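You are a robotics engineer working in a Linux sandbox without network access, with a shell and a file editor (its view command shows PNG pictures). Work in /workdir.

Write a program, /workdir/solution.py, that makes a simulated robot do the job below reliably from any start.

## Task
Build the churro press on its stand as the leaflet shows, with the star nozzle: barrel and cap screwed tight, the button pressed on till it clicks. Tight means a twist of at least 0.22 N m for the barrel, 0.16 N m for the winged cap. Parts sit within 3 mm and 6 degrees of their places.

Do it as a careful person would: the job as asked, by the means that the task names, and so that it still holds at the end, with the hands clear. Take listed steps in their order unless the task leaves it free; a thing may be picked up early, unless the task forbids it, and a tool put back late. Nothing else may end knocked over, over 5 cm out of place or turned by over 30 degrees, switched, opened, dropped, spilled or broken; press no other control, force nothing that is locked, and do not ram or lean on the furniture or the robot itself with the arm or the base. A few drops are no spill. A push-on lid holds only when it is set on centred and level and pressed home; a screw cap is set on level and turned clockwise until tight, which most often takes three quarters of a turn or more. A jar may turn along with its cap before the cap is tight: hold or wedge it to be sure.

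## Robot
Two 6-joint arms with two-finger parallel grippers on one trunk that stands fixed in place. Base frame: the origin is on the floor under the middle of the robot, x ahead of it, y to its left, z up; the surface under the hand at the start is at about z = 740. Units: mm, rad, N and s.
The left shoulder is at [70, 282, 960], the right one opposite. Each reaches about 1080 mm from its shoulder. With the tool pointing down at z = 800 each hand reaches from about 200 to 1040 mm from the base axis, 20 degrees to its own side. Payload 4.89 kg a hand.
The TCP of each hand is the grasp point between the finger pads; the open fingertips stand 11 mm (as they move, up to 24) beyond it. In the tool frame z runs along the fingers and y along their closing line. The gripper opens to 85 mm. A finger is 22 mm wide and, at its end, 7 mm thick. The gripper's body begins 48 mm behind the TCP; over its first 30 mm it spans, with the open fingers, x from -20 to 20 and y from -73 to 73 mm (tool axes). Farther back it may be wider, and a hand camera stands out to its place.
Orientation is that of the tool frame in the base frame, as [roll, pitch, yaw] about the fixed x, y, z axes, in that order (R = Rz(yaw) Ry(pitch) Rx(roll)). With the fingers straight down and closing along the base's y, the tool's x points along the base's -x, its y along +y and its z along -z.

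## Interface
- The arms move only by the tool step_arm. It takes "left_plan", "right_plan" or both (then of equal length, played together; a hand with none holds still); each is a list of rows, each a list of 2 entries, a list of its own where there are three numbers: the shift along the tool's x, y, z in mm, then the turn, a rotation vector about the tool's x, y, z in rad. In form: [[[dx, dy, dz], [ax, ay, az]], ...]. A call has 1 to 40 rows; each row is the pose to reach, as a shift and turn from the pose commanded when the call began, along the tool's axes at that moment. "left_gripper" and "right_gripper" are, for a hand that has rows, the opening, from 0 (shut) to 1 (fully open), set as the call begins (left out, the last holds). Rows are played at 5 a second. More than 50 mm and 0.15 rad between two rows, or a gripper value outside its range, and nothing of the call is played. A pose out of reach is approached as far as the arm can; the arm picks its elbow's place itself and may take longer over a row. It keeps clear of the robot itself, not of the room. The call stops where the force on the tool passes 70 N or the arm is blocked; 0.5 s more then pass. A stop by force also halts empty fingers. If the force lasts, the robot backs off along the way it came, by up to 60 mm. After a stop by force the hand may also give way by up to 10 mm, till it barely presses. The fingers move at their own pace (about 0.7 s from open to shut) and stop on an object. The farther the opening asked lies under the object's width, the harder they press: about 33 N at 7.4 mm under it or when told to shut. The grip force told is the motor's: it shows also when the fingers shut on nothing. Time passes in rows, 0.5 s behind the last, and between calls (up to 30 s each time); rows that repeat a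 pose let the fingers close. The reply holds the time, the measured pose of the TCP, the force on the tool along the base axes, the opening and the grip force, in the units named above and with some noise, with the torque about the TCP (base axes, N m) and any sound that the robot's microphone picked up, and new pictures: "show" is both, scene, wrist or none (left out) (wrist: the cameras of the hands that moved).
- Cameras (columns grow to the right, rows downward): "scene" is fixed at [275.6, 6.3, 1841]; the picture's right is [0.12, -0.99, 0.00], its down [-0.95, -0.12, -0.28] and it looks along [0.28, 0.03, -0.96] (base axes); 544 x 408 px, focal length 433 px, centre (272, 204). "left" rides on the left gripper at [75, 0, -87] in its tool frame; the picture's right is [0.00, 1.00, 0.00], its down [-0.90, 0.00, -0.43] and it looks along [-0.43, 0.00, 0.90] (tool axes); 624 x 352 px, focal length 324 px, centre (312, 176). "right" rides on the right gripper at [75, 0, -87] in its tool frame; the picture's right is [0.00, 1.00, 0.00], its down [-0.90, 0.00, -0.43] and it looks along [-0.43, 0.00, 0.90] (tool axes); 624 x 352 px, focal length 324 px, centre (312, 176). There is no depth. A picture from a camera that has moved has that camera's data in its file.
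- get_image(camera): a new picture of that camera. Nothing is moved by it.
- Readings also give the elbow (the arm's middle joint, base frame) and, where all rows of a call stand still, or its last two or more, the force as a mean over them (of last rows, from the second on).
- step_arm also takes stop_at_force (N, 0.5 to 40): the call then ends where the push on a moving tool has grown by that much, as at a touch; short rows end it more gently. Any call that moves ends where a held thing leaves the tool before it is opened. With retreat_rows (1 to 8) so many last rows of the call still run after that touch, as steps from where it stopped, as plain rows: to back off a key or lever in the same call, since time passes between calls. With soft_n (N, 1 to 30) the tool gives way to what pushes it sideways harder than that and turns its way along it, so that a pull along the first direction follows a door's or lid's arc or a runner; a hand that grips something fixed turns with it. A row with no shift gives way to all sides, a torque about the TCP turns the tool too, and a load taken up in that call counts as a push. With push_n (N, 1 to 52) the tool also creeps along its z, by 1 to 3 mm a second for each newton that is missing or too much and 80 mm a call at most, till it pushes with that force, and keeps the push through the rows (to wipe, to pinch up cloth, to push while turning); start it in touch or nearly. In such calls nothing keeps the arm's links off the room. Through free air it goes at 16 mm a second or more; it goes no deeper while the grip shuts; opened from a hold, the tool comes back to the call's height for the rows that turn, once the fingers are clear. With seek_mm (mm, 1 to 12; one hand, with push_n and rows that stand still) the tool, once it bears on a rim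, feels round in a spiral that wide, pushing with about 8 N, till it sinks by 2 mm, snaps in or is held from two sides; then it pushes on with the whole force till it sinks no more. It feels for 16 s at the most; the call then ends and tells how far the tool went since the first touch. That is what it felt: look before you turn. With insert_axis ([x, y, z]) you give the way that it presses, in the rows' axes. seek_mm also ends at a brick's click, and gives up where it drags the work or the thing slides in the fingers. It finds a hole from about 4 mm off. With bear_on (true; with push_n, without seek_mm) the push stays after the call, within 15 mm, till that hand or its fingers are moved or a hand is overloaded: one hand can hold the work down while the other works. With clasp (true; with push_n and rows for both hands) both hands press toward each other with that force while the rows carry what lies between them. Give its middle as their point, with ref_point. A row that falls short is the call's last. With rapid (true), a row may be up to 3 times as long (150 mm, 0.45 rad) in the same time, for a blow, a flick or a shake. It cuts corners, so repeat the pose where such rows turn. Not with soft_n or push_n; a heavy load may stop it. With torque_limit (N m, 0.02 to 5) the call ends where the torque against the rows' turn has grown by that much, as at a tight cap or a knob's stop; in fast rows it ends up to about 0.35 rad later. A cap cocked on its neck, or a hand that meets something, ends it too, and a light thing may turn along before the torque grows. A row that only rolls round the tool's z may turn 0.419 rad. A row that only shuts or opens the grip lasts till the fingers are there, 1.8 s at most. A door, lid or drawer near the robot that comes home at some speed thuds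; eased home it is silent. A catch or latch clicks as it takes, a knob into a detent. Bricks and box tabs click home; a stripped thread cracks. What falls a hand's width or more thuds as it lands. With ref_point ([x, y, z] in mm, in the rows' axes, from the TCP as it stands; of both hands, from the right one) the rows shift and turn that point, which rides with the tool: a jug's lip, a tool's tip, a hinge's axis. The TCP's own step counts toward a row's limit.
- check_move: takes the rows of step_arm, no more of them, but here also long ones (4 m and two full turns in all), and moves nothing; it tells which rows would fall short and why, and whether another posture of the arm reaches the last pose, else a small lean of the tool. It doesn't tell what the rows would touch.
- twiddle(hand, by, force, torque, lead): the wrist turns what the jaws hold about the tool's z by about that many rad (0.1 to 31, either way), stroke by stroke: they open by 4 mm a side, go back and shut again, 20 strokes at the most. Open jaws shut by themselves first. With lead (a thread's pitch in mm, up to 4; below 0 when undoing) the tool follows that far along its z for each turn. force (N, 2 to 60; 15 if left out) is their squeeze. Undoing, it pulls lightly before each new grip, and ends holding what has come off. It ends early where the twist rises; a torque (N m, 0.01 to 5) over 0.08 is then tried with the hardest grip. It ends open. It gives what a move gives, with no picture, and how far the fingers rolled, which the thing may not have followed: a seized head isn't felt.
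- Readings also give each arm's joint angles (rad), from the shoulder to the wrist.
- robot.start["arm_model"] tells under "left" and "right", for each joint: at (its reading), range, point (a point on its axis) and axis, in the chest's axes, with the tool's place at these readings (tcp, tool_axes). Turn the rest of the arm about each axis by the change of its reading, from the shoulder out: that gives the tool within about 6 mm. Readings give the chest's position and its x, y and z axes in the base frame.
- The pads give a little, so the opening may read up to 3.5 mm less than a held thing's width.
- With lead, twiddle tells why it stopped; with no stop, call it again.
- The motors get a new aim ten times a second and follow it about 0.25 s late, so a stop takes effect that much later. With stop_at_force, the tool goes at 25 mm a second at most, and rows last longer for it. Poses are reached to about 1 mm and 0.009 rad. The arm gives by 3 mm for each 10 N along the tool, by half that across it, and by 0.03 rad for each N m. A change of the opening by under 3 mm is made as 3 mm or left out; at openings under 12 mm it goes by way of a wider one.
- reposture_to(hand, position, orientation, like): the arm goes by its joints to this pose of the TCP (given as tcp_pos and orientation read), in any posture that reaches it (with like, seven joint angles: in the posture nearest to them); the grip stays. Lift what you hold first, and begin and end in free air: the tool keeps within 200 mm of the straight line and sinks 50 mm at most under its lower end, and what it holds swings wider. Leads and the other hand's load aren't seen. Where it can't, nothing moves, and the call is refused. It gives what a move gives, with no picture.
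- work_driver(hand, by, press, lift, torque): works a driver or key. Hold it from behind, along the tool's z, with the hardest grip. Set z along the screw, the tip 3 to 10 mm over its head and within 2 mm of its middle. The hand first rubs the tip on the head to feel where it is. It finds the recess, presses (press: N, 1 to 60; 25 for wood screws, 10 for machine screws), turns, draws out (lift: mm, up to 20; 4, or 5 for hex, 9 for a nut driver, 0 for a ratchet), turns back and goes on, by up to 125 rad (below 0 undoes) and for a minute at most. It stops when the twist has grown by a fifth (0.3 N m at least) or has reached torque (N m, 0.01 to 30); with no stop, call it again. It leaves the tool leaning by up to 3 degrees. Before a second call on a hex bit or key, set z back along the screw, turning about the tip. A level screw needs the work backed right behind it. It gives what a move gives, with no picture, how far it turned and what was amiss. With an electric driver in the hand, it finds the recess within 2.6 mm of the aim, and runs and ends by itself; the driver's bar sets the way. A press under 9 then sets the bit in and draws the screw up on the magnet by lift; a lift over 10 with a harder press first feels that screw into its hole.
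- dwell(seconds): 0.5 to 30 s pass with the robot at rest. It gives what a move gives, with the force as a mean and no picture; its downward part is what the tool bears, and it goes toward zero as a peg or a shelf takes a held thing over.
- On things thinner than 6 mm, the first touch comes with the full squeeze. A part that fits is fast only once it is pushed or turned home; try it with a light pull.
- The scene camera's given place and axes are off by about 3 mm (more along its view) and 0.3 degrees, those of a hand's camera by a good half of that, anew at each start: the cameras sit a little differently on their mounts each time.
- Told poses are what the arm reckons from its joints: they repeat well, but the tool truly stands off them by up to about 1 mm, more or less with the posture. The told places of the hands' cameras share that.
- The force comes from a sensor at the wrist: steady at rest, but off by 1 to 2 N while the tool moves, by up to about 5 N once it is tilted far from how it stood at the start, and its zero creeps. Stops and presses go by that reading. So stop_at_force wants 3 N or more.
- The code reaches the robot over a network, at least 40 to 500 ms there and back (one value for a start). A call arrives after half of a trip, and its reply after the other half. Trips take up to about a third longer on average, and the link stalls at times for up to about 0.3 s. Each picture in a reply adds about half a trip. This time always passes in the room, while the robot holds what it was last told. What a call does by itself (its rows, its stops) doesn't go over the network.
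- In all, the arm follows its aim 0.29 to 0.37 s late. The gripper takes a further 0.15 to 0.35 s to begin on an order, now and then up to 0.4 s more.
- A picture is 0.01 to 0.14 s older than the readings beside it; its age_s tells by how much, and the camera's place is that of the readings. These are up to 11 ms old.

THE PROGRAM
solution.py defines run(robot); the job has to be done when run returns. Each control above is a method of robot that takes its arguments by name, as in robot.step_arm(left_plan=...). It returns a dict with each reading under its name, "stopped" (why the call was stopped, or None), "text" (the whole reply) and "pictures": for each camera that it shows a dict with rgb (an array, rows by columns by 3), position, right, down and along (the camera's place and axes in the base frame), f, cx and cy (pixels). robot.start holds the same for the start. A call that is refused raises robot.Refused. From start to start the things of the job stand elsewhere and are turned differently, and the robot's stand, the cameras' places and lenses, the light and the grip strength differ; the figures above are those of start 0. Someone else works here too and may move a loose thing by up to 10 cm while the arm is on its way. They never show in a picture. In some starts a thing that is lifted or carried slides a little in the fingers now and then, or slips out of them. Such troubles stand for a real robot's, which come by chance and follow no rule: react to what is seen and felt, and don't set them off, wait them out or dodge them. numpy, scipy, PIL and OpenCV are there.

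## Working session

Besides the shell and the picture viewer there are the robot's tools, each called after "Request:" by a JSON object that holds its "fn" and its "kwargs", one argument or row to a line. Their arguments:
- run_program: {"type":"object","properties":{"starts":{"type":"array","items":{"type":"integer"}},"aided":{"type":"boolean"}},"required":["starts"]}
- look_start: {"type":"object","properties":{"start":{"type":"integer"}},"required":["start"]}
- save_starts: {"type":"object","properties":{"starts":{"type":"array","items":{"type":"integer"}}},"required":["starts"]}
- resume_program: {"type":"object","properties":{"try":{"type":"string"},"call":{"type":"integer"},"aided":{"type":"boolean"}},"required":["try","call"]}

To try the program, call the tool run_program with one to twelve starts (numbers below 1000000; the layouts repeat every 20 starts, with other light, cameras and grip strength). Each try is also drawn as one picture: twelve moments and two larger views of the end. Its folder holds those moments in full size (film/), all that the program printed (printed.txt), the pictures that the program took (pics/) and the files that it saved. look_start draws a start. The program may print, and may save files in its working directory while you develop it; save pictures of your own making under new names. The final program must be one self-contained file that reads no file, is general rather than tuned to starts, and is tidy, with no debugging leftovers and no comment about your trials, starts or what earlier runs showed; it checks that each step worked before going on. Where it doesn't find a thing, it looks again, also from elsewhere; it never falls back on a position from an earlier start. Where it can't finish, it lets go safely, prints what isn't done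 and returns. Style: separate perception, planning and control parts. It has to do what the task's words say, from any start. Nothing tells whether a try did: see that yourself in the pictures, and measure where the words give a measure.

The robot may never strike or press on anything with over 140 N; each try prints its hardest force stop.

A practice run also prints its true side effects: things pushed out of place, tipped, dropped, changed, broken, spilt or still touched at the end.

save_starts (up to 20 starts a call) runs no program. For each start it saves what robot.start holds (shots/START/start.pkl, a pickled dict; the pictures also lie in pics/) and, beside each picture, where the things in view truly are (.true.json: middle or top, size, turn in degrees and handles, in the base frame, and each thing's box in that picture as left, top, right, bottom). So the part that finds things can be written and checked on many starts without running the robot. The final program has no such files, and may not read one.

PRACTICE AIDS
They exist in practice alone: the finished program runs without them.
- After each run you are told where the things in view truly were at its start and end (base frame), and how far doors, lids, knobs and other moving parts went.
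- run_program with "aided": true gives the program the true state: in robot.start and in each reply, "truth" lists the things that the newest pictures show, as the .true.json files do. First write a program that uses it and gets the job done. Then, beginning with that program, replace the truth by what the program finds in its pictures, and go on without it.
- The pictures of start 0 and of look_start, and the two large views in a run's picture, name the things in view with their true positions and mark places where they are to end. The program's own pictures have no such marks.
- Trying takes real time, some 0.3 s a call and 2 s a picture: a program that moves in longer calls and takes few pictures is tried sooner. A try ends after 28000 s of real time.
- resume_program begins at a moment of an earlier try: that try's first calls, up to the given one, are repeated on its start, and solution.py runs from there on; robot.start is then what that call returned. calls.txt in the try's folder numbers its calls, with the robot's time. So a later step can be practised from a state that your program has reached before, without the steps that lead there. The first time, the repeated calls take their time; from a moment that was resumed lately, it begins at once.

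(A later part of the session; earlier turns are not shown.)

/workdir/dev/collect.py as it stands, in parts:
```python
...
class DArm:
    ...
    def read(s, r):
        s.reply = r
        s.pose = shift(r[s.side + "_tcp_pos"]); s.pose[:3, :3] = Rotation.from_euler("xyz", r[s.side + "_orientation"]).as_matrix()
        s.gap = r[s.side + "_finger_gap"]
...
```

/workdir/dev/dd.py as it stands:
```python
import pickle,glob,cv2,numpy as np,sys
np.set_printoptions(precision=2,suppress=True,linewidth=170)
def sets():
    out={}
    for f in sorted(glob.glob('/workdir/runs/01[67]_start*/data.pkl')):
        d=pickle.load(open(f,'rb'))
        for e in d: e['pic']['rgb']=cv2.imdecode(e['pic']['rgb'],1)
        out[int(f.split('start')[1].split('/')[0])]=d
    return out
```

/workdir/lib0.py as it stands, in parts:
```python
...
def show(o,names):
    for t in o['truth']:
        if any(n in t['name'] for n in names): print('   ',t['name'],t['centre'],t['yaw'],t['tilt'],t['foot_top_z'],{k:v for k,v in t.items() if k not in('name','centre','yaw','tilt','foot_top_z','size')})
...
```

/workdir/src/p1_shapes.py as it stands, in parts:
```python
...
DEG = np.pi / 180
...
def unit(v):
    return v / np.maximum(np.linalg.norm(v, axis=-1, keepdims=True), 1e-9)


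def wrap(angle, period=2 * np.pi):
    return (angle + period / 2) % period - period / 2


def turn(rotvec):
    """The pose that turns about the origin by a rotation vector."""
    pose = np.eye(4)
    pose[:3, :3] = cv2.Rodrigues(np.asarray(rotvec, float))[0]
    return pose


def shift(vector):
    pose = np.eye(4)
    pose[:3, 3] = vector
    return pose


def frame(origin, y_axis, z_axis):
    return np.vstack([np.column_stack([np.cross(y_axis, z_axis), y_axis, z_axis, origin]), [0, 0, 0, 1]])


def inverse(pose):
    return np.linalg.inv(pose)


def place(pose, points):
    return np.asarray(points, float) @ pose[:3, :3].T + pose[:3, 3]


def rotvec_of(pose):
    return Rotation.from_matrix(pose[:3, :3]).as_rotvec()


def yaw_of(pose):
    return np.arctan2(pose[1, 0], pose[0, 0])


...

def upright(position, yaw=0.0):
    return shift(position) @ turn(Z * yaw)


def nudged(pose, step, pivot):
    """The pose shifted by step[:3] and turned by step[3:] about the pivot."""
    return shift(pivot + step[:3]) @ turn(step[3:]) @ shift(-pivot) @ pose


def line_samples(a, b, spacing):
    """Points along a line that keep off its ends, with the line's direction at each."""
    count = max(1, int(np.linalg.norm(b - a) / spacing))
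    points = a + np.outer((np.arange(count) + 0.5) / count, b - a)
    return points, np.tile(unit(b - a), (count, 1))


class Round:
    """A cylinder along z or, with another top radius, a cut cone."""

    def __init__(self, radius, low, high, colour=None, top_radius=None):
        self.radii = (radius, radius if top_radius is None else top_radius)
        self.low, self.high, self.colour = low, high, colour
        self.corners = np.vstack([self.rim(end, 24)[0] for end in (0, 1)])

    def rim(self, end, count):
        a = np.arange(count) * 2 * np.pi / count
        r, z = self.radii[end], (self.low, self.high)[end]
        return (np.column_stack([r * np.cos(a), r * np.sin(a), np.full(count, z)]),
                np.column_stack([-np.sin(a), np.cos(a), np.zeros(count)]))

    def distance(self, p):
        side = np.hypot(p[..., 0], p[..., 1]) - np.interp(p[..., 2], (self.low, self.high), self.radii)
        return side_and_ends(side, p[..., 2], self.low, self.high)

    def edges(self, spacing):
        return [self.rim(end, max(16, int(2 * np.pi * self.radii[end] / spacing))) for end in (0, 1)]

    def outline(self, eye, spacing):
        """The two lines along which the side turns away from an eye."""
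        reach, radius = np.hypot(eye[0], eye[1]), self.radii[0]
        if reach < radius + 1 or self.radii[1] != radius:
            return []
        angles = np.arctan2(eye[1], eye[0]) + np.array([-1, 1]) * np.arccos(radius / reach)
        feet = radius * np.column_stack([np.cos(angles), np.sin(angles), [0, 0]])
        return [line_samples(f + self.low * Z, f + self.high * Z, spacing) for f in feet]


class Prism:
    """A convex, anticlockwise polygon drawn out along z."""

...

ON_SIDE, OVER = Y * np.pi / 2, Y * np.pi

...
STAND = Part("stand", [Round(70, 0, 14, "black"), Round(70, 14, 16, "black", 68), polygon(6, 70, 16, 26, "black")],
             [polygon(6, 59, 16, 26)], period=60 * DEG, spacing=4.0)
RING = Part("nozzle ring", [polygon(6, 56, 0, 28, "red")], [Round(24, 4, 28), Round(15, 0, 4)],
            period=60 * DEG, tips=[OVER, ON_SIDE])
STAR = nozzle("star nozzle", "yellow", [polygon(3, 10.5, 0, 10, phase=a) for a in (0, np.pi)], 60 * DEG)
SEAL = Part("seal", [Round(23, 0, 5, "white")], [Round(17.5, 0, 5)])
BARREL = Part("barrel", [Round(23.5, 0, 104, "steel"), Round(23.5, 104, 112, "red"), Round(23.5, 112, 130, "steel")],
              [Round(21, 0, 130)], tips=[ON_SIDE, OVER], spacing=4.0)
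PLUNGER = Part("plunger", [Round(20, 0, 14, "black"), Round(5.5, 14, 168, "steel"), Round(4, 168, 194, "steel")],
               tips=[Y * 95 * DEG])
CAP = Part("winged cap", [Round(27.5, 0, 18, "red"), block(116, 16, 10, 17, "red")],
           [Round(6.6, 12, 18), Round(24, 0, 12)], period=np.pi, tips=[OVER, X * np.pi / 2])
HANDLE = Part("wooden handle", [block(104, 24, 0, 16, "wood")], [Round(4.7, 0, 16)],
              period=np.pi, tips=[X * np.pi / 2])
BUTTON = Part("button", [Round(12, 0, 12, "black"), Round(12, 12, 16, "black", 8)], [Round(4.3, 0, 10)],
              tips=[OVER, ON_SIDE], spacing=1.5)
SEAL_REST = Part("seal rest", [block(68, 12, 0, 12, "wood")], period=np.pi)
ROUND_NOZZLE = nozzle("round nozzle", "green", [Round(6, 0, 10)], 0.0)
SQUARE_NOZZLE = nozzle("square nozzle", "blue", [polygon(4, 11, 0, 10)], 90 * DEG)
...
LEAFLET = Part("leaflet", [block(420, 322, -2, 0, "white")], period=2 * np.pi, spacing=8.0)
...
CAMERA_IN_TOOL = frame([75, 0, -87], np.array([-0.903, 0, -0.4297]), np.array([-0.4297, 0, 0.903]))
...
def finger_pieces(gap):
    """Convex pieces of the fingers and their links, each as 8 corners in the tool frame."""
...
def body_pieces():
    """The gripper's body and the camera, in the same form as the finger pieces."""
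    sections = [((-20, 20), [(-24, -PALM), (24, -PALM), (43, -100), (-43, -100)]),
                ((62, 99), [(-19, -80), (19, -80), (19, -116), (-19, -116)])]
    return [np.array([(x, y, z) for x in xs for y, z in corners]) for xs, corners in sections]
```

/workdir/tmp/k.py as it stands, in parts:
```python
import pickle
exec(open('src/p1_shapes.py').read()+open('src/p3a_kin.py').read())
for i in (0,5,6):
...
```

View /workdir/tmp/a.png

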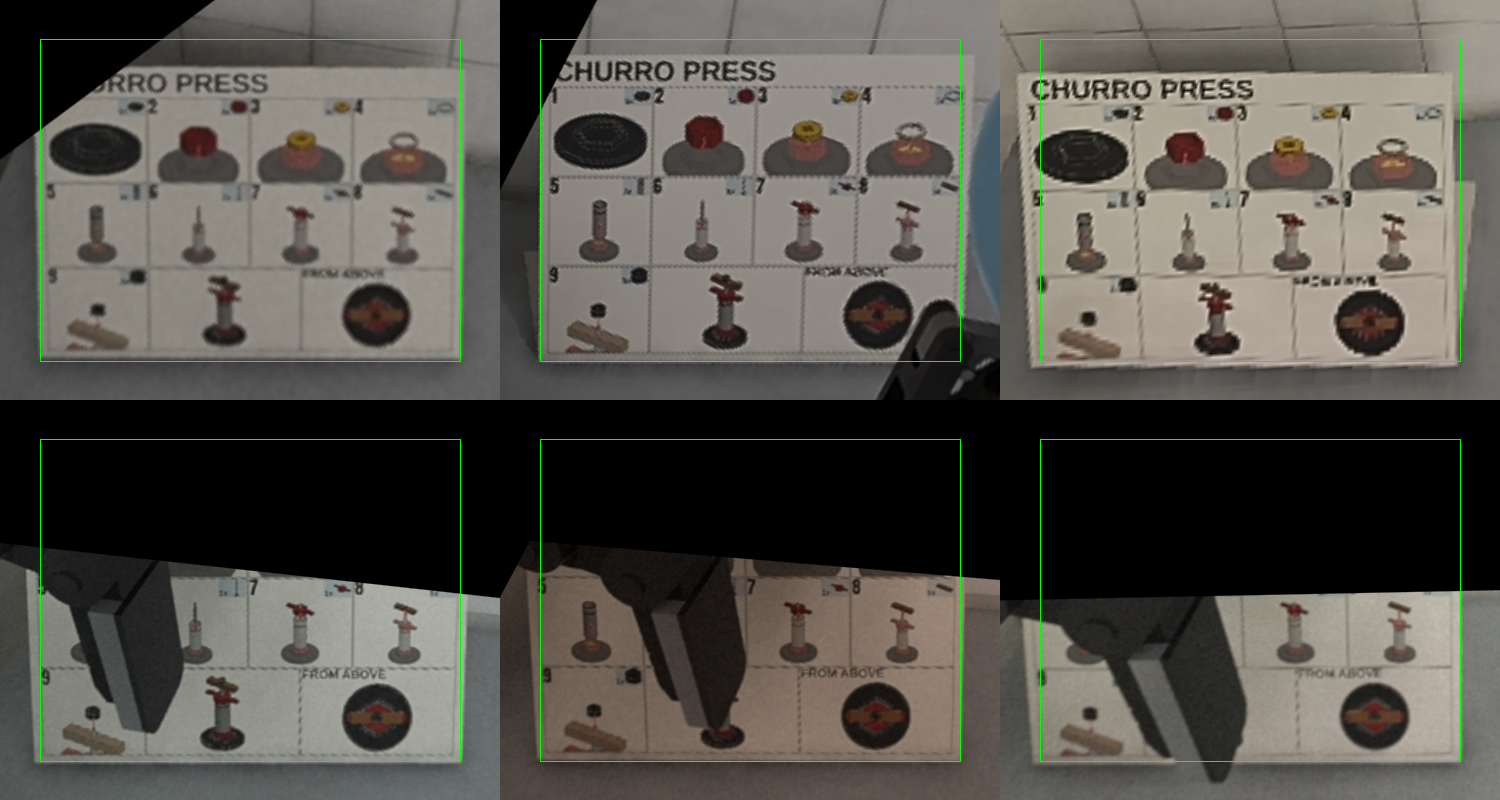

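```bash
cd /workdir && python3 - <<'EOF'
s=open('src/p1_shapes.py').read()
a=s.index('def line_samples'); b=s.index('ON_SIDE, OVER =')
new='''def line_samples(a, b, spacing):
    """Points along a line that keep off its ends, with the line's direction at each."""
    count = max(1, int(np.linalg.norm(b - a) / spacing))
    points = a + np.outer((np.arange(count) + 0.5) / count, b - a)
    return points, np.tile(unit(b - a), (count, 1))


def side_and_ends(side, z, low, high):
    """Signed distance from a drawn-out outline, given the distance from that outline."""
    ends = np.maximum(low - z, z - high)
    return np.where((side > 0) & (ends > 0), np.hypot(side, ends), np.maximum(side, ends))


def nonzero(values):
    return np.where(np.abs(values) < 1e-9, 1e-9, values)


class Round:
    """A cylinder along z or, with another top radius, a cut cone."""

    def __init__(self, radius, low, high, colour=None, top_radius=None):
        self.radii = (radius, radius if top_radius is None else top_radius)
        self.slope = (self.radii[1] - radius) / (high - low)
        self.low, self.high, self.colour = low, high, colour
        self.corners = np.vstack([self.rim(end, 24)[0] for end in (0, 1)])

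    def rim(self, end, count):
        a = np.arange(count) * 2 * np.pi / count
        r, z = self.radii[end], (self.low, self.high)[end]
        return (np.column_stack([r * np.cos(a), r * np.sin(a), np.full(count, z)]),
                np.column_stack([-np.sin(a), np.cos(a), np.zeros(count)]))

    def distance(self, p):
        side = np.hypot(p[..., 0], p[..., 1]) - np.interp(p[..., 2], (self.low, self.high), self.radii)
        return side_and_ends(side, p[..., 2], self.low, self.high)

    def side_crossings(self, p, way):
        """How far along each ray it meets the side, were that endless."""
        radius, growth = self.radii[0] + self.slope * (p[:, 2] - self.low), self.slope * way[:, 2]
        a = nonzero(way[:, 0] ** 2 + way[:, 1] ** 2 - growth ** 2)
        b = (p[:, :2] * way[:, :2]).sum(1) - radius * growth
        root = np.sqrt(np.maximum(b ** 2 - a * (p[:, 0] ** 2 + p[:, 1] ** 2 - radius ** 2), 0))
        return np.column_stack([(-b - root) / a, (-b + root) / a])

    def edges(self, spacing):
        return [self.rim(end, max(16, int(2 * np.pi * self.radii[end] / spacing))) for end in (0, 1)]

    def outline(self, eye, spacing):
        """The two lines along which the side turns away from an eye."""
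        reach, radius = np.hypot(eye[0], eye[1]), self.radii[0]
        if reach < radius + 1 or self.slope:
            return []
        angles = np.arctan2(eye[1], eye[0]) + np.array([-1, 1]) * np.arccos(radius / reach)
        feet = radius * np.column_stack([np.cos(angles), np.sin(angles), [0, 0]])
        return [line_samples(f + self.low * Z, f + self.high * Z, spacing) for f in feet]


class Prism:
    """A convex, anticlockwise polygon drawn out along z."""

    def __init__(self, outline, low, high, colour=None):
        self.base = np.column_stack([outline, np.zeros(len(outline))])
        self.low, self.high, self.colour = low, high, colour
        self.normals = unit(np.cross(np.roll(self.base, -1, 0) - self.base, Z))
        self.offsets = (self.normals * self.base).sum(1)
        self.corners = np.vstack([self.base + low * Z, self.base + high * Z])

    def distance(self, p):
        return side_and_ends((p @ self.normals.T - self.offsets).max(-1), p[..., 2], self.low, self.high)

    def side_crossings(self, p, way):
        """How far along each ray it enters and leaves the sides, were they endless."""
        closing = nonzero(way @ self.normals.T)
        steps = (self.offsets - p @ self.normals.T) / closing
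        return np.column_stack([np.where(closing < 0, steps, -1e6).max(1), np.where(closing > 0, steps, 1e6).min(1)])

    def edges(self, spacing):
        low, high = np.split(self.corners, 2)
        pairs = [*zip(low, np.roll(low, 1, 0)), *zip(high, np.roll(high, 1, 0)), *zip(low, high)]
        return [line_samples(a, b, spacing) for a, b in pairs]

    def outline(self, eye, spacing):
        return []


def polygon(sides, across_flats, low, high, colour=None, phase=0.0):
    """A regular prism, one flat of which faces along x."""
    a = phase + (np.arange(sides) + 0.5) * 2 * np.pi / sides
    radius = across_flats / 2 / np.cos(np.pi / sides)
    return Prism(radius * np.column_stack([np.cos(a), np.sin(a)]), low, high, colour)


def block(length, width, low, high, colour=None, middle=(0, 0)):
    signs = np.array([[1, 1], [-1, 1], [-1, -1], [1, -1]])
    return Prism(signs * [length / 2, width / 2] + middle, low, high, colour)


class Part:
    """A rigid thing: solids less holes. It is looked for by the colour of its first solid.

    `period` is the turn about z after which it looks the same (0 for a round thing). `tips` are
    the turns, besides none, after which it can rest on a level surface.
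    """

    def __init__(self, name, solids, holes=(), period=0.0, tips=(), spacing=3.0):
        self.name, self.solids, self.holes = name, solids, holes
        self.period, self.spacing = period, spacing
        self.corners = np.vstack([s.corners for s in solids])
        self.middle = (self.corners.min(0) + self.corners.max(0)) / 2
        self.radius = np.linalg.norm(self.corners - self.middle, axis=1).max()
        self.height = self.corners[:, 2].max()
        self.levels = np.unique([(s.low, s.high) for s in (*solids, *holes)])
        self.rests = [self.resting(turn(t)) for t in (np.zeros(3), *tips)]
        self.edge_points, self.edge_directions = self.on_surface(lambda s: s.edges(spacing))
        self.skin, self.skin_colours = self.skin_samples()

    def resting(self, pose, level=0.0):
        """The pose, raised or lowered until the part's lowest point lies at the level."""
        return shift(Z * (level - place(pose, self.corners)[:, 2].min())) @ pose

    def distance(self, p):
        """Signed distance of points in the part's frame from its surface."""
        d = np.min([s.distance(p) for s in self.solids], 0)
        for hole in self.holes:
            d = np.maximum(d, -hole.distance(p))
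        return d

    def on_surface(self, samples_of):
        """Samples of every solid and hole, without those that are buried or cut away."""
        points, directions = [np.empty((0, 3))], [np.empty((0, 3))]
        for shape in (*self.solids, *self.holes):
            rivals = self.holes if shape in self.holes else (*self.solids, *self.holes)
            for p, d in samples_of(shape):
                probe = np.column_stack([p[:, :2], np.clip(p[:, 2], shape.low + 0.05, shape.high - 0.05)])
                keep = np.ones(len(p), bool)
                for rival in rivals:
                    keep &= rival.distance(probe) > -0.01 if rival is not shape else True
                points.append(p[keep])
                directions.append(d[keep])
        return np.vstack(points), np.vstack(directions)

    def skin_samples(self, per_solid=120):
        """Points strewn over the outer surface, with the colour at each."""
        random = np.random.default_rng(0)
        points, colours = [], []
        for solid in self.solids:
            p = random.uniform(solid.corners.min(0) - 1, solid.corners.max(0) + 1, (60000, 3))
            depth = solid.distance(p)
            p = p[(depth > 0) & (depth < 0.3) & (self.distance(p) > 0)]
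            for hole in self.holes:
                p = p[hole.distance(p) > 1]
            points.append(p[:per_solid])
            colours += [solid.colour] * len(points[-1])
        return np.vstack(points), np.array(colours)

    def edges_from(self, eye):
        """Points and directions of all edges and outlines, hidden or not, for an eye."""
        points, directions = self.on_surface(lambda s: s.outline(eye, self.spacing))
        return np.vstack([self.edge_points, points]), np.vstack([self.edge_directions, directions])

    def hides(self, points, eye):
        """Whether the part lies between each point and the eye, all in the part's frame."""
        way, length = unit(eye - points), np.linalg.norm(eye - points, axis=1)[:, None]
        steps = [s.side_crossings(points, way) for s in (*self.solids, *self.holes)]
        steps.append((self.levels - points[:, 2:]) / nonzero(way[:, 2:]))
        steps = np.sort(np.clip(np.hstack(steps), 0, length), 1)
        halfway = (steps[:, 1:] + steps[:, :-1]) / 2
        depth = self.distance(points[:, None] + way[:, None] * halfway[..., None])
        return (depth < -0.05).any(1)


'''
s=s[:a]+new+s[b:]
open('src/p1_shapes.py','w').write(s)
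EOF
cat > src/p2a_view.py <<'EOF'


# ======================================================================================
# Perception: pictures, and the fit of a part's model to them
# ======================================================================================

class Mount:
    """How a camera truly sits, as a correction of its told pose; its views all share it."""

    def __init__(self):
        self.correction = np.eye(4)


class View:
    """One picture, with its colours given relative to the grey table."""

    def __init__(self, picture, mount, tool=None, gap=None):
        self.mount, self.tool = mount, tool
        down, along = unit(np.array(picture["down"])), unit(np.array(picture["along"]))
        self.told = frame(picture["position"], unit(down - along * (down @ along)), along)
        self.f, self.centre = picture["f"], np.array([picture["cx"], picture["cy"]]) - 0.5
        rgb = cv2.GaussianBlur(np.asarray(picture["rgb"], np.float32), (0, 0), 0.7)
        self.clear = np.zeros(rgb.shape[:2], np.uint8)
        self.clear[2:-2, 2:-2] = 1
        if tool is not None:
            self.mask_gripper(gap)
        self.colour = rgb / self.table_colour(rgb)
        self.slopes = [cv2.Sobel(self.colour, -1, dx, 1 - dx, scale=1 / 8) for dx in (1, 0)]
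        self.light = cv2.blur(self.colour.mean(2), (5, 5))

    def mask_gripper(self, gap):
        for piece in finger_pieces(gap) + body_pieces()[:1]:
            hull = cv2.convexHull(np.round(self.project(place(self.tool, piece))).astype(np.int32))
            cv2.fillConvexPoly(self.clear, hull, 0)
            cv2.polylines(self.clear, [hull], True, 0, 7)

    def table_colour(self, rgb):
        pixels = rgb[self.clear > 0][::7] + 1
        level = pixels.mean(1)
        bright = pixels[level > np.percentile(level, 40)]
        return np.median(bright / bright.mean(1, keepdims=True), 0) * np.percentile(level, 60)

    @property
    def pose(self):
        return self.told @ self.mount.correction

    @property
    def eye(self):
        return self.pose[:3, 3]

    def project(self, points):
        q = place(inverse(self.pose), points)
        return self.centre + self.f * q[..., :2] / np.maximum(q[..., 2:], 5)

    def on_level(self, pixel, z):
        """Where the ray through a pixel meets a level plane."""
        ray = self.pose[:3, :3] @ np.append((pixel - self.centre) / self.f, 1)
        return self.eye + ray * (z - self.eye[2]) / min(ray[2], -1e-3)

    def at(self, image, pixels):
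        """An image's values at the nearest pixels, or at the nearest border."""
        column, row = np.clip(np.round(pixels), 0, np.array(self.clear.shape[::-1]) - 1).astype(int).T
        return image[row, column]

    def shows(self, points, things):
        """Whether each point is in the picture and hidden by neither the gripper nor a thing."""
        shown = self.at(self.clear, self.project(points)) > 0
        for part, pose in things:
            p, eye = place(inverse(pose), points), place(inverse(pose), self.eye)
            near = shown & (np.linalg.norm(np.cross(part.middle - eye, unit(p - eye)), axis=1) < part.radius)
            if near.any():
                shown[near] = ~part.hides(p[near], eye)
        return shown

    def edges_near(self, pixels, normals, reach):
        """Offsets along each normal of the edge that best matches, and that edge's contrast."""
        steps = np.arange(-np.ceil(reach) - 2, np.ceil(reach) + 3)
        grid = (pixels[:, None] + normals[:, None] * steps[:, None]).astype(np.float32)
        gx, gy = (cv2.remap(g, grid[..., 0], grid[..., 1], cv2.INTER_CUBIC) for g in self.slopes)
        nx, ny = normals.T[:, :, None, None]
        across, along = np.linalg.norm(gx * nx + gy * ny, axis=2), np.linalg.norm(gx * ny - gy * nx, axis=2)
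        before, here, after = across[:, :-2], across[:, 1:-1], across[:, 2:]
        peak = (here >= before) & (here > after)
        offsets = steps[1:-1] + peak * 0.5 * (after - before) / np.maximum(2 * here - before - after, 1e-6)
        light = cv2.remap(self.light, grid[:, 1:-1, 0], grid[:, 1:-1, 1], cv2.INTER_LINEAR)
        contrast = peak * np.maximum(here - 1.5 * along[:, 1:-1] - 0.008, 0) / (light + 0.2)
        best = np.argmax(np.sqrt(contrast) * np.exp(-(offsets / reach) ** 2), 1)
        rows = np.arange(len(pixels))
        return offsets[rows, best], contrast[rows, best]


class Trace:
    """The edges of a part that one view should show."""
    FAIR_CONTRAST = 0.04

    def __init__(self, part, pose, view, others):
        points, directions = part.edges_from(place(inverse(pose), view.eye))
        shown = view.shows(place(pose, points), [(part, pose), *others])
        self.view, self.points, self.directions = view, points[shown], directions[shown]

    def match(self, pose, reach):
        """For each sample: its place, how its pixel's offset changes with that, the offset and a weight."""
        view, points = self.view, place(pose, self.points)
        pixels = view.project(points)
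        tangents = view.project(points + 0.1 * self.directions @ pose[:3, :3].T) - pixels
        normals = unit(tangents) @ np.array([[0, 1], [-1, 0]])
        offsets, contrast = view.edges_near(pixels, normals, reach)
        q = place(inverse(view.pose), points)
        slope = np.column_stack([normals, -(normals * q[:, :2]).sum(1) / q[:, 2]]) * view.f / q[:, 2:]
        weight = contrast / (contrast + self.FAIR_CONTRAST) / (1 + (offsets / (0.6 * reach)) ** 2) ** 2
        return points, slope @ view.pose[:3, :3].T, offsets, weight


def motion_rows(points, slopes, pivot):
    return np.hstack([slopes, np.cross(points - pivot, slopes)])


def fit(part, pose, views, slack, others=(), reaches=(6, 4, 2.5, 1.5, 1, 1), axes=np.eye(3), mount=None):
    """The pose near the given one at which the part's edges best lie on those in the views.

    `slack` is how far the pose may be off, as three shifts and three turns along the `axes`.
    With a mount, that camera's correction is fitted as well.
    """
    prior = np.zeros((12, 12))
    prior[:6, :6] = np.kron(np.eye(2), axes.T) / np.array(slack)[:, None]
    prior[6:, 6:] = np.diag(1 / np.repeat(MOUNT_SLACK, 3))
    moved = np.zeros(12)
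    for count, reach in enumerate(reaches):
        if count % 2 == 0:
            traces = [t for t in (Trace(part, pose, v, others) for v in views) if len(t.points) > 5]
        pivot = place(pose, part.middle)
        matrix, vector = prior.T @ prior, -prior.T @ prior @ moved
        for trace in traces:
            points, slopes, offsets, weight = trace.match(pose, reach)
            rows = np.zeros((len(points), 12))
            rows[:, :6] = motion_rows(points, slopes, pivot)
            if trace.view.mount is mount:
                rows[:, 6:] = -motion_rows(points, slopes, trace.view.eye) @ np.kron(np.eye(2), trace.view.pose[:3, :3])
            matrix += rows.T @ (rows * weight[:, None]) / reach
            vector += rows.T @ (offsets * weight) / reach
        step = np.linalg.solve(matrix, vector)
        moved += step
        pose = nudged(pose, step[:6], pivot)
        if mount:
            mount.correction = mount.correction @ shift(step[6:9]) @ turn(step[9:])
    return pose


MOUNT_SLACK = (2.0, 0.004)
EOF
cat > dev/pv.py <<'EOF'
import sys,time; sys.path.insert(0,'/workdir/dev')
from dd import *
import glob,os
for f in sorted(glob.glob('/workdir/src/p[12]*.py')): exec(compile(open(f).read(),f,'exec'))
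NAMES={'churro press stand':STAND,'nozzle ring':RING,'star nozzle':STAR,'white seal':SEAL,'barrel':BARREL,'plunger':PLUNGER,'winged cap':CAP,'wooden handle':HANDLE,'black button':BUTTON,'seal rest':SEAL_REST,'round nozzle':ROUND_NOZZLE,'square nozzle':SQUARE_NOZZLE,'leaflet':LEAFLET}
def tpose(t):
    part=NAMES[t['name']]; c=np.array(t['centre']); y=t['yaw']*DEG
    if part is LEAFLET: return leaflet_pose(c,y)
    if part is SEAL_REST: y+=np.pi/2
    if part is BARREL and t['tilt']>45:
        return shift([c[0],c[1],763.5])@turn(Z*y)@turn(Y*np.pi/2)@shift(-Z*65)
    return upright([c[0],c[1],t['foot_top_z'][0]],y)
def leaflet_pose(c,y): return upright([c[0],c[1],740],y)@LEAFLET.rests[0]
def things(e): return {NAMES[t['name']]:tpose(t) for t in e['truth']}
def views(d):
    M={k:Mount() for k in ('left','right','scene')}
    for e in d: e['view']=View(e['pic'],M[e['cam']],e['tool'],e['gap']); e['things']=things(e)
    return M
def draw(view,items,centre=None,size=200,zoom=3,gain=130,others=()):
    im=np.clip(view.colour*gain,0,255).astype(np.uint8)[:,:,::-1].copy(); im[view.clear==0,0]=120
    c=view.project(centre) if centre is not None else view.centre
    h=size if isinstance(size,tuple) else (size,size)
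    o=c-np.array(h)/2
    A=np.array([[zoom,0,-o[0]*zoom],[0,zoom,-o[1]*zoom]],float)
    out=cv2.warpAffine(im,A,(int(h[0]*zoom),int(h[1]*zoom)),flags=cv2.INTER_CUBIC)
    for part,pose in items:
        t=Trace(part,pose,view,[o_ for o_ in list(items)+list(others) if o_[0] is not part])
        if len(t.points)<3: continue
        pts,sl,off,w=t.match(pose,1.0)
        for p,ww in zip(view.project(pts),w):
            cv2.circle(out,tuple(np.round((p-o)*zoom*16).astype(int)),int(16*(1.2 if zoom>1.5 else 0.6)),(0,255,0) if ww>0.25 else (255,0,255),-1,cv2.LINE_AA,4)
    return out[::-1,::-1].copy()
def sheet(ims,cols,out='/workdir/tmp/a.png'):
    ims=list(ims)
    while len(ims)%cols: ims.append(np.zeros_like(ims[0]))
    cv2.imwrite(out,np.vstack([np.hstack(ims[k:k+cols]) for k in range(0,len(ims),cols)]))
EOF
cat > tmp/t.py <<'EOF'
exec(open('dev/pv.py').read())
S=sets()
REST=[20,20,2,.005,.005,1]
for s,d in S.items():
    M=views(d)
    for cam in ('left','right'):
        for nm in ('nozzle ring','churro press stand'):
            es=[e for e in d if e['cam']==cam and e['tag']=='close '+nm]
            if len(es)<3: continue
            part=NAMES[nm]; M[cam].correction=np.eye(4); T=es[0]['things'][part]
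            oth=[(p,q) for p,q in es[0]['things'].items() if p is not part and p is not LEAFLET]
            t0=time.time()
            P=fit(part,T,[e['view'] for e in es],[20,20,.3,.003,.003,1],oth,reaches=(8,8,6,4,2.5,1.5,1,1,1,1),mount=M[cam])
            C=CAMERA_IN_TOOL@M[cam].correction@inverse(CAMERA_IN_TOOL)
            q=[Trace(part,P,e['view'],oth).match(P,1.) for e in es]
            print(s,cam,nm[:6],'dpos',P[:3,3]-T[:3,3],'dyaw %.1f'%np.degrees(wrap(yaw_of(P)-yaw_of(T))),'tool shift',C[:3,3],'rot',rotvec_of(C)/DEG,'w',np.array([x[3].mean() for x in q]),'rms',np.array([np.sqrt(np.average(x[2]**2,weights=x[3])) for x in q]),'%.2fs'%(time.time()-t0))
EOF
python3 tmp/t.py
```

```text
0 left nozzle dpos [1.64 0.07 0.03] dyaw 0.1 tool shift [-0.76  0.5   1.39] rot [-0.18 -0.09 -0.  ] w [0.53 0.58 0.59] rms [0.19 0.17 0.17] 0.08s
0 left churro dpos [2.11 0.42 0.01] dyaw -0.0 tool shift [-0.59  0.76  0.16] rot [-0.11 -0.14 -0.02] w [0.31 0.37 0.41] rms [0.29 0.28 0.26] 0.13s
0 right churro dpos [ 0.58 -0.07 -0.03] dyaw -0.2 tool shift [ 0.87 -0.32 -1.38] rot [ 0.06 -0.2  -0.  ] w [0.41 0.35 0.39] rms [0.23 0.28 0.24] 0.13s
1 left churro dpos [-1.53 -1.42 -0.02] dyaw 0.5 tool shift [ 0.01 -1.15 -0.79] rot [ 0.05 -0.02  0.02] w [0.32 0.39 0.4 ] rms [0.28 0.27 0.26] 0.13s
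1 right nozzle dpos [-1.2   1.11 -0.14] dyaw -0.0 tool shift [ 1.65  0.82 -6.24] rot [ 0.   -0.03 -0.02] w [0.56 0.53 0.55] rms [0.19 0.2  0.2 ] 0.07s
1 right churro dpos [-0.96  1.09 -0.16] dyaw 0.3 tool shift [ 1.81  0.89 -7.19] rot [-0.02 -0.2  -0.02] w [0.4  0.35 0.38] rms [0.23 0.3  0.27] 0.13s
23 left churro dpos [ 0.87  1.66 -0.01] dyaw 0.2 tool shift [ 0.3  -0.66 -0.55] rot [ 0.09 -0.05  0.  ] w [0.36 0.41 0.44] rms [0.24 0.26 0.24] 0.13s
23 right churro dpos [1.59 0.06 0.03] dyaw -0.2 tool shift [0.64 0.3  0.9 ] rot [ 0.04 -0.12 -0.  ] w [0.41 0.4  0.41] rms [0.22 0.28 0.24] 0.13s
24 left nozzle dpos [ 0.25  2.03 -0.01] dyaw 0.2 tool shift [ 0.62  0.58 -0.7 ] rot [-0.1   0.03 -0.01] w [0.49 0.55 0.52] rms [0.21 0.19 0.2 ] 0.07s
26 left nozzle dpos [-1.76  0.54  0.01] dyaw 0.3 tool shift [1.4  0.04 0.24] rot [-0.02 -0.01 -0.  ] w [0.41 0.5  0.48] rms [0.24 0.2  0.21] 0.07s
26 left churro dpos [-1.51  0.57 -0.  ] dyaw 0.1 tool shift [ 1.37 -0.08 -0.43] rot [-0.06 -0.18  0.  ] w [0.34 0.33 0.4 ] rms [0.24 0.29 0.25] 0.13s
26 right churro dpos [ 0.85  0.3  -0.08] dyaw -0.5 tool shift [ 0.65 -0.38 -3.96] rot [-0.   -0.2   0.01] w [0.41 0.33 0.36] rms [0.23 0.29 0.28] 0.13s
28 left nozzle dpos [-1.7  -0.93  0.07] dyaw -0.6 tool shift [-2.92 -0.87  2.93] rot [ 0.   -0.11  0.01] w [0.44 0.55 0.55] rms [0.26 0.19 0.21] 0.07s
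28 left churro dpos [-2.26 -0.03  0.04] dyaw 0.4 tool shift [-2.73 -0.95  1.94] rot [-0.09 -0.22  0.04] w [0.35 0.37 0.46] rms [0.25 0.3  0.22] 0.13s
28 right churro dpos [-0.18  1.33 -0.1 ] dyaw 0.2 tool shift [-1.55  0.78 -5.13] rot [ 0.07 -0.49 -0.01] w [0.35 0.23 0.41] rms [0.28 0.41 0.24] 0.13s
29 left nozzle dpos [ 1.16  1.26 -0.09] dyaw -0.5 tool shift [ 3.3  -0.22 -4.4 ] rot [-0.03 -0.13  0.  ] w [0.58 0.6  0.64] rms [0.16 0.16 0.16] 0.07s
31 left nozzle dpos [-0.44 -0.15  0.  ] dyaw 0.5 tool shift [-0.37  0.97  0.06] rot [-0.03 -0.05 -0.01] w [0.46 0.52 0.51] rms [0.23 0.19 0.2 ] 0.07s
32 left nozzle dpos [-0.3   2.04  0.07] dyaw -0.3 tool shift [-0.71  0.26  3.13] rot [-0.05 -0.01  0.  ] w [0.56 0.57 0.6 ] rms [0.19 0.19 0.19] 0.11s
32 left churro dpos [-0.69  1.88  0.05] dyaw 0.6 tool shift [-0.56  0.35  1.97] rot [-0.07 -0.19  0.01] w [0.35 0.38 0.42] rms [0.25 0.29 0.25] 0.19s
32 right churro dpos [ 1.    0.37 -0.08] dyaw 0.1 tool shift [ 0.31  0.18 -3.87] rot [-0.04 -0.3   0.  ] w [0.39 0.37 0.4 ] rms [0.25 0.3  0.25] 0.20s
33 left nozzle dpos [ 0.1  -2.41  0.01] dyaw -0.2 tool shift [ 1.2  -1.    0.25] rot [0.04 0.02 0.01] w [0.56 0.57 0.55] rms [0.18 0.18 0.2 ] 0.07s
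33 left churro dpos [ 0.37 -3.41 -0.02] dyaw -0.4 tool shift [ 1.15 -0.89 -0.76] rot [ 0.08 -0.04  0.01] w [0.34 0.41 0.47] rms [0.27 0.27 0.21] 0.13s
34 right nozzle dpos [0.24 0.59 0.02] dyaw 0.1 tool shift [-0.39 -1.27  0.95] rot [-0.01 -0.05  0.03] w [0.48 0.48 0.47] rms [0.23 0.24 0.23] 0.07s
36 left nozzle dpos [ 1.23 -0.03  0.05] dyaw -0.0 tool shift [-0.2   0.18  1.82] rot [ 0.03 -0.07 -0.  ] w [0.41 0.5  0.47] rms [0.26 0.22 0.23] 0.07s
36 left churro dpos [ 2.1  -0.35  0.02] dyaw -0.2 tool shift [-0.11  0.33  0.85] rot [ 0.16 -0.13 -0.01] w [0.33 0.37 0.43] rms [0.26 0.28 0.23] 0.13s
36 right churro dpos [ 0.1  -0.38 -0.06] dyaw 0.5 tool shift [ 1.39  1.75 -2.59] rot [ 0.12 -0.11 -0.03] w [0.4  0.32 0.42] rms [0.23 0.33 0.24] 0.13s
37 left nozzle dpos [-1.69  0.65  0.04] dyaw 0.3 tool shift [ 0.07 -0.63  1.91] rot [0.1  0.01 0.01] w [0.62 0.63 0.66] rms [0.17 0.15 0.15] 0.07s
37 left churro dpos [-1.79  0.47  0.02] dyaw 0.2 tool shift [-0.01 -0.68  0.85] rot [ 0.09 -0.07 -0.  ] w [0.32 0.36 0.43] rms [0.27 0.3  0.26] 0.13s
37 right churro dpos [ 0.43  0.7  -0.02] dyaw -0.1 tool shift [ 0.86 -0.91 -0.95] rot [-0.11 -0.19  0.03] w [0.38 0.31 0.37] rms [0.25 0.31 0.27] 0.13s
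39 left nozzle dpos [0.48 2.29 0.02] dyaw -0.1 tool shift [ 0.55 -0.66  0.97] rot [-0.03  0.06  0.01] w [0.58 0.58 0.56] rms [0.18 0.17 0.18] 0.07s
39 left churro dpos [-0.1   1.53  0.  ] dyaw -0.4 tool shift [ 0.69 -0.75  0.03] rot [-0.04 -0.02  0.01] w [0.39 0.39 0.46] rms [0.22 0.27 0.23] 0.13s
39 right churro dpos [ 0.76  0.36 -0.03] dyaw -0.3 tool shift [ 0.48 -0.09 -2.02] rot [-0.05 -0.18 -0.01] w [0.36 0.31 0.29] rms [0.27 0.33 0.33] 0.13s
```

```bash
cd /workdir && cat >> dev/pv.py <<'EOF'
def calib(d):
    M=views(d)
    for cam in ('left','right'):
        for nm in ('nozzle ring','churro press stand'):
            es=[e for e in d if e['cam']==cam and e['tag']=='close '+nm]
            if len(es)<3: continue
            part=NAMES[nm]; T=es[0]['things'][part]
            oth=[(p,q) for p,q in es[0]['things'].items() if p is not part and p is not LEAFLET]
            for k in range(2): T=fit(part,T,[e['view'] for e in es],[20,20,.1,.003,.003,1],oth,reaches=(8,8,6,4,2.5,1.5,1,1,1,1),mount=M[cam])
            M[cam].done=nm; break
    return M
def rest_slack(part): return [20,20,.7,.005,.005,1]
EOF
cat > tmp/t.py <<'EOF'
exec(open('dev/pv.py').read())
S=sets(); ims=[]
for s in (37,):
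    d=S[s]; M=calib(d); seen=set()
    for e in d:
        if not e['tag'].startswith('close'): continue
        part=NAMES[e['tag'][6:]]
        if part in seen: continue
        seen.add(part)
        P=fit(part,e['things'][part],[e['view']],rest_slack(part))
        size=320 if part in (STAND,BARREL,PLUNGER) else 220 if part in (CAP,HANDLE) else 140 if part is not BUTTON else 80
        ims.append(draw(e['view'],[(part,P)],place(P,part.middle),size,500/size,gain=200 if part in (STAND,BUTTON) else 130)[:499,:499])
sheet(ims,3)
EOF
python3 tmp/t.py
```

```text
(no output)
```

View /workdir/tmp/a.png

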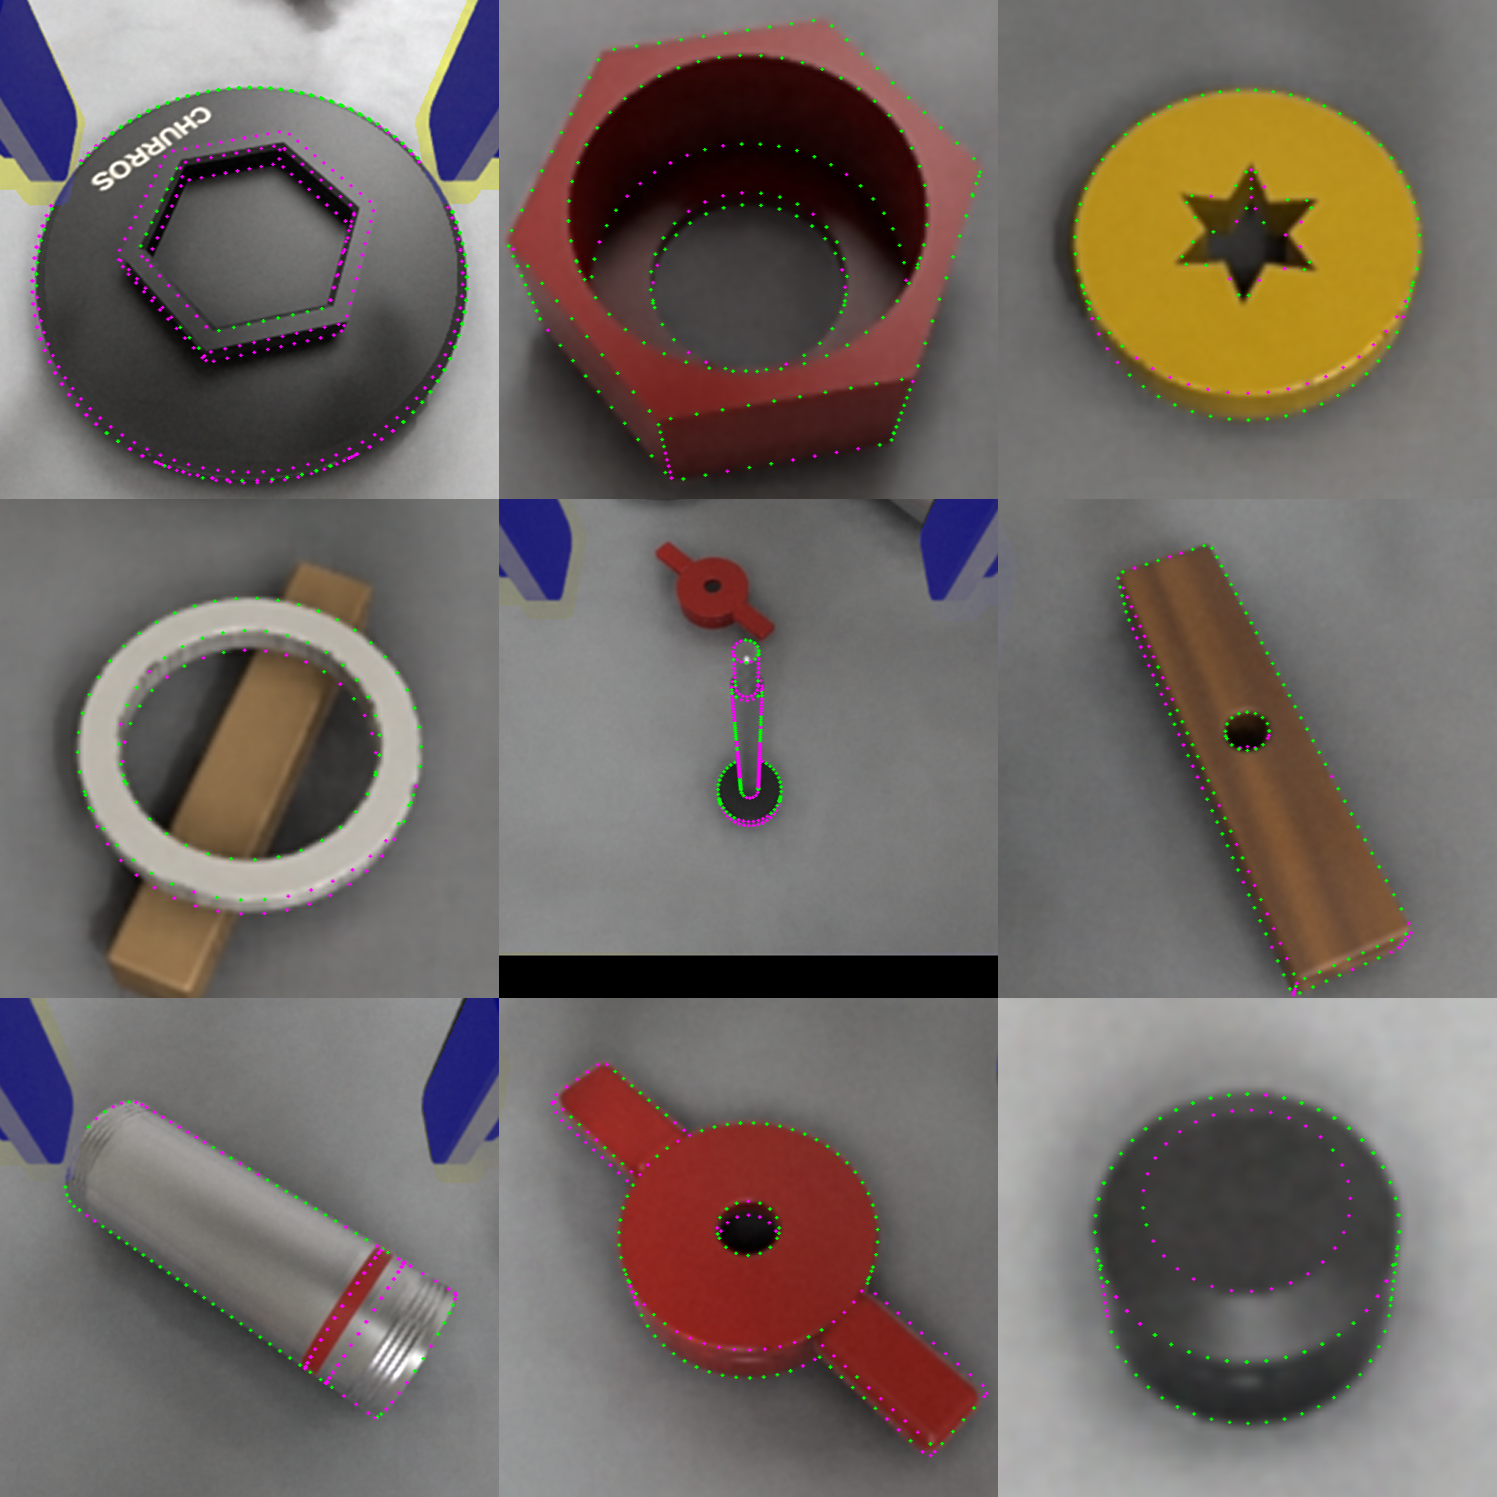

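```bash
cd /workdir && cat > dev/dims.py <<'EOF'
exec(open('/workdir/dev/pv.py').read())
Part.skin_samples=lambda s:(None,None)
def tune(build,par,obs,slack,sweeps=3,span=2.0,fixed=()):
    par=dict(par)
    def score(part): 
        w=[Trace(part,P,v,o).match(P,1.0)[3] for v,P,o in obs]; return np.concatenate(w).mean()
    for sw in range(sweeps):
        part=build(**par)
        for ob in obs: ob[1]=fit(part,ob[3] if False else ob[1],[ob[0]],slack,ob[2],reaches=(3,2,1.5,1,1))
        for k in par:
            if k in fixed: continue
            g=par[k]+np.linspace(-1,1,9)*span/(1+sw)**1.3
            sc=[]
            for v in g:
                try: sc.append(score(build(**{**par,k:v})))
                except Exception as e: sc.append(0)
            sc=np.array(sc); i=int(np.argmax(sc)); par[k]=g[i]
            if 0<i<8: par[k]+=(g[1]-g[0])*0.5*(sc[i+1]-sc[i-1])/(2*sc[i]-sc[i-1]-sc[i+1]+1e-9)
        print({k:round(float(v),2) for k,v in par.items()},'%.3f'%score(build(**par)),flush=True)
    return par
def gather(S,Ms,name,only=None,n=14):
    part=NAMES[name]; obs=[]
    for s,d in S.items():
        for e in d:
            done=getattr(Ms[s][e['cam']],'done',None)
            if e['tag']=='close '+name and done and (only is None or done==only):
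                oth=[(p,q) for p,q in e['things'].items() if p is not part and p is not LEAFLET and p is not SEAL_REST]
                obs.append([e['view'],fit(part,e['things'][part],[e['view']],[20,20,.1,.003,.003,1],oth),oth])
    return obs[:n]
EOF
cat > tmp/t.py <<'EOF'
exec(open('dev/dims.py').read())
S=sets(); Ms={s:calib(d) for s,d in S.items()}
sl=[20,20,.05,.001,.001,1]
print('ring');tune(lambda af,h,b,l,lz:Part('r',[polygon(6,af,0,h)],[Round(b,lz,h),Round(l,0,lz)]),dict(af=56,h=28,b=24,l=15,lz=4),gather(S,Ms,'nozzle ring','nozzle ring'),sl,span=1)
print('stand');tune(lambda r,z1,z2,r2,af,z3,iaf,fz:Part('s',[Round(r,0,z1),Round(r,z1,z2,None,r2),polygon(6,af,z2,z3)],[polygon(6,iaf,fz,z3)],spacing=4),dict(r=70,z1=14,z2=16,r2=68,af=68.5,z3=26,iaf=58,fz=16),gather(S,Ms,'churro press stand','nozzle ring',18),sl)
print('star');tune(lambda r,h,t:Part('s',[Round(r,0,h)],[polygon(3,t,0,h,phase=a) for a in (0,np.pi)],spacing=2),dict(r=23,h=10,t=10.5),gather(S,Ms,'star nozzle','nozzle ring'),sl,span=1)
print('seal');tune(lambda r,h,ri:Part('s',[Round(r,0,h)],[Round(ri,0,h)],spacing=2),dict(r=23,h=5,ri=17.5),gather(S,Ms,'white seal','nozzle ring'),sl,span=1)
EOF
python3 tmp/t.py
```

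```text
ring
{'af': 56.06, 'h': 27.99, 'b': 23.97, 'l': 15.02, 'lz': 3.85} 0.550
{'af': 56.08, 'h': 27.97, 'b': 23.95, 'l': 15.02, 'lz': 3.91} 0.552
{'af': 56.09, 'h': 27.97, 'b': 23.95, 'l': 15.02, 'lz': 3.9} 0.552
stand
{'r': 69.93, 'z1': 13.91, 'z2': 15.9, 'r2': 67.98, 'af': 70.12, 'z3': 28.0, 'iaf': 58.13, 'fz': 15.9} 0.279
{'r': 69.83, 'z1': 13.88, 'z2': 15.84, 'r2': 67.99, 'af': 70.09, 'z3': 27.86, 'iaf': 58.21, 'fz': 15.96} 0.323
{'r': 69.77, 'z1': 13.89, 'z2': 15.76, 'r2': 67.99, 'af': 69.86, 'z3': 27.78, 'iaf': 58.31, 'fz': 15.8} 0.351
star
{'r': 23.02, 'h': 9.91, 't': 9.76} 0.502
{'r': 23.03, 'h': 9.86, 't': 9.73} 0.509
{'r': 23.04, 'h': 9.81, 't': 9.75} 0.513
seal
{'r': 22.92, 'h': 4.92, 'ri': 17.49} 0.533
{'r': 22.9, 'h': 4.81, 'ri': 17.5} 0.548
{'r': 22.91, 'h': 4.7, 'ri': 17.51} 0.569/workdir/src/p1_shapes.py:101: RuntimeWarning: divide by zero encountered in scalar divide
  self.slope = (self.radii[1] - radius) / (high - low)
/workdir/src/p1_shapes.py:117: RuntimeWarning: invalid value encountered in multiply
  radius, growth = self.radii[0] + self.slope * (p[:, 2] - self.low), self.slope * way[:, 2]
/workdir/src/p1_shapes.py:120: RuntimeWarning: invalid value encountered in subtract
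  root = np.sqrt(np.maximum(b ** 2 - a * (p[:, 0] ** 2 + p[:, 1] ** 2 - radius ** 2), 0))
```

```bash
cd /workdir && cat > tmp/t.py <<'EOF'
exec(open('dev/dims.py').read())
import warnings; warnings.simplefilter('ignore')
S=sets(); Ms={s:calib(d) for s,d in S.items()}
sl=[20,20,.05,.001,.001,1]
B=lambda r,z1,z2,r2,af,z3,iaf,fz:Part('s',[Round(r,0,z1),Round(r,z1,z2,None,r2),polygon(6,af,z2,z3)],[polygon(6,iaf,fz,z3)],spacing=4)
obs=gather(S,Ms,'churro press stand','nozzle ring',18)
p=tune(B,dict(r=70,z1=14,z2=16,r2=68,af=70,z3=28,iaf=58,fz=16),obs,sl,fixed=('r','z2','fz'))
part=B(**p)
sheet([draw(v,[(part,P)],place(P,part.middle),300,2.5,gain=300) for v,P,o in obs[1:18:5]],2)
EOF
python3 tmp/t.py
```

```text
{'r': 70.0, 'z1': 13.51, 'z2': 16.0, 'r2': 67.97, 'af': 70.05, 'z3': 27.98, 'iaf': 58.09, 'fz': 16.0} 0.280
{'r': 70.0, 'z1': 13.3, 'z2': 16.0, 'r2': 67.88, 'af': 70.06, 'z3': 27.92, 'iaf': 58.08, 'fz': 16.0} 0.307
{'r': 70.0, 'z1': 13.22, 'z2': 16.0, 'r2': 67.73, 'af': 70.09, 'z3': 27.87, 'iaf': 57.91, 'fz': 16.0} 0.330
```

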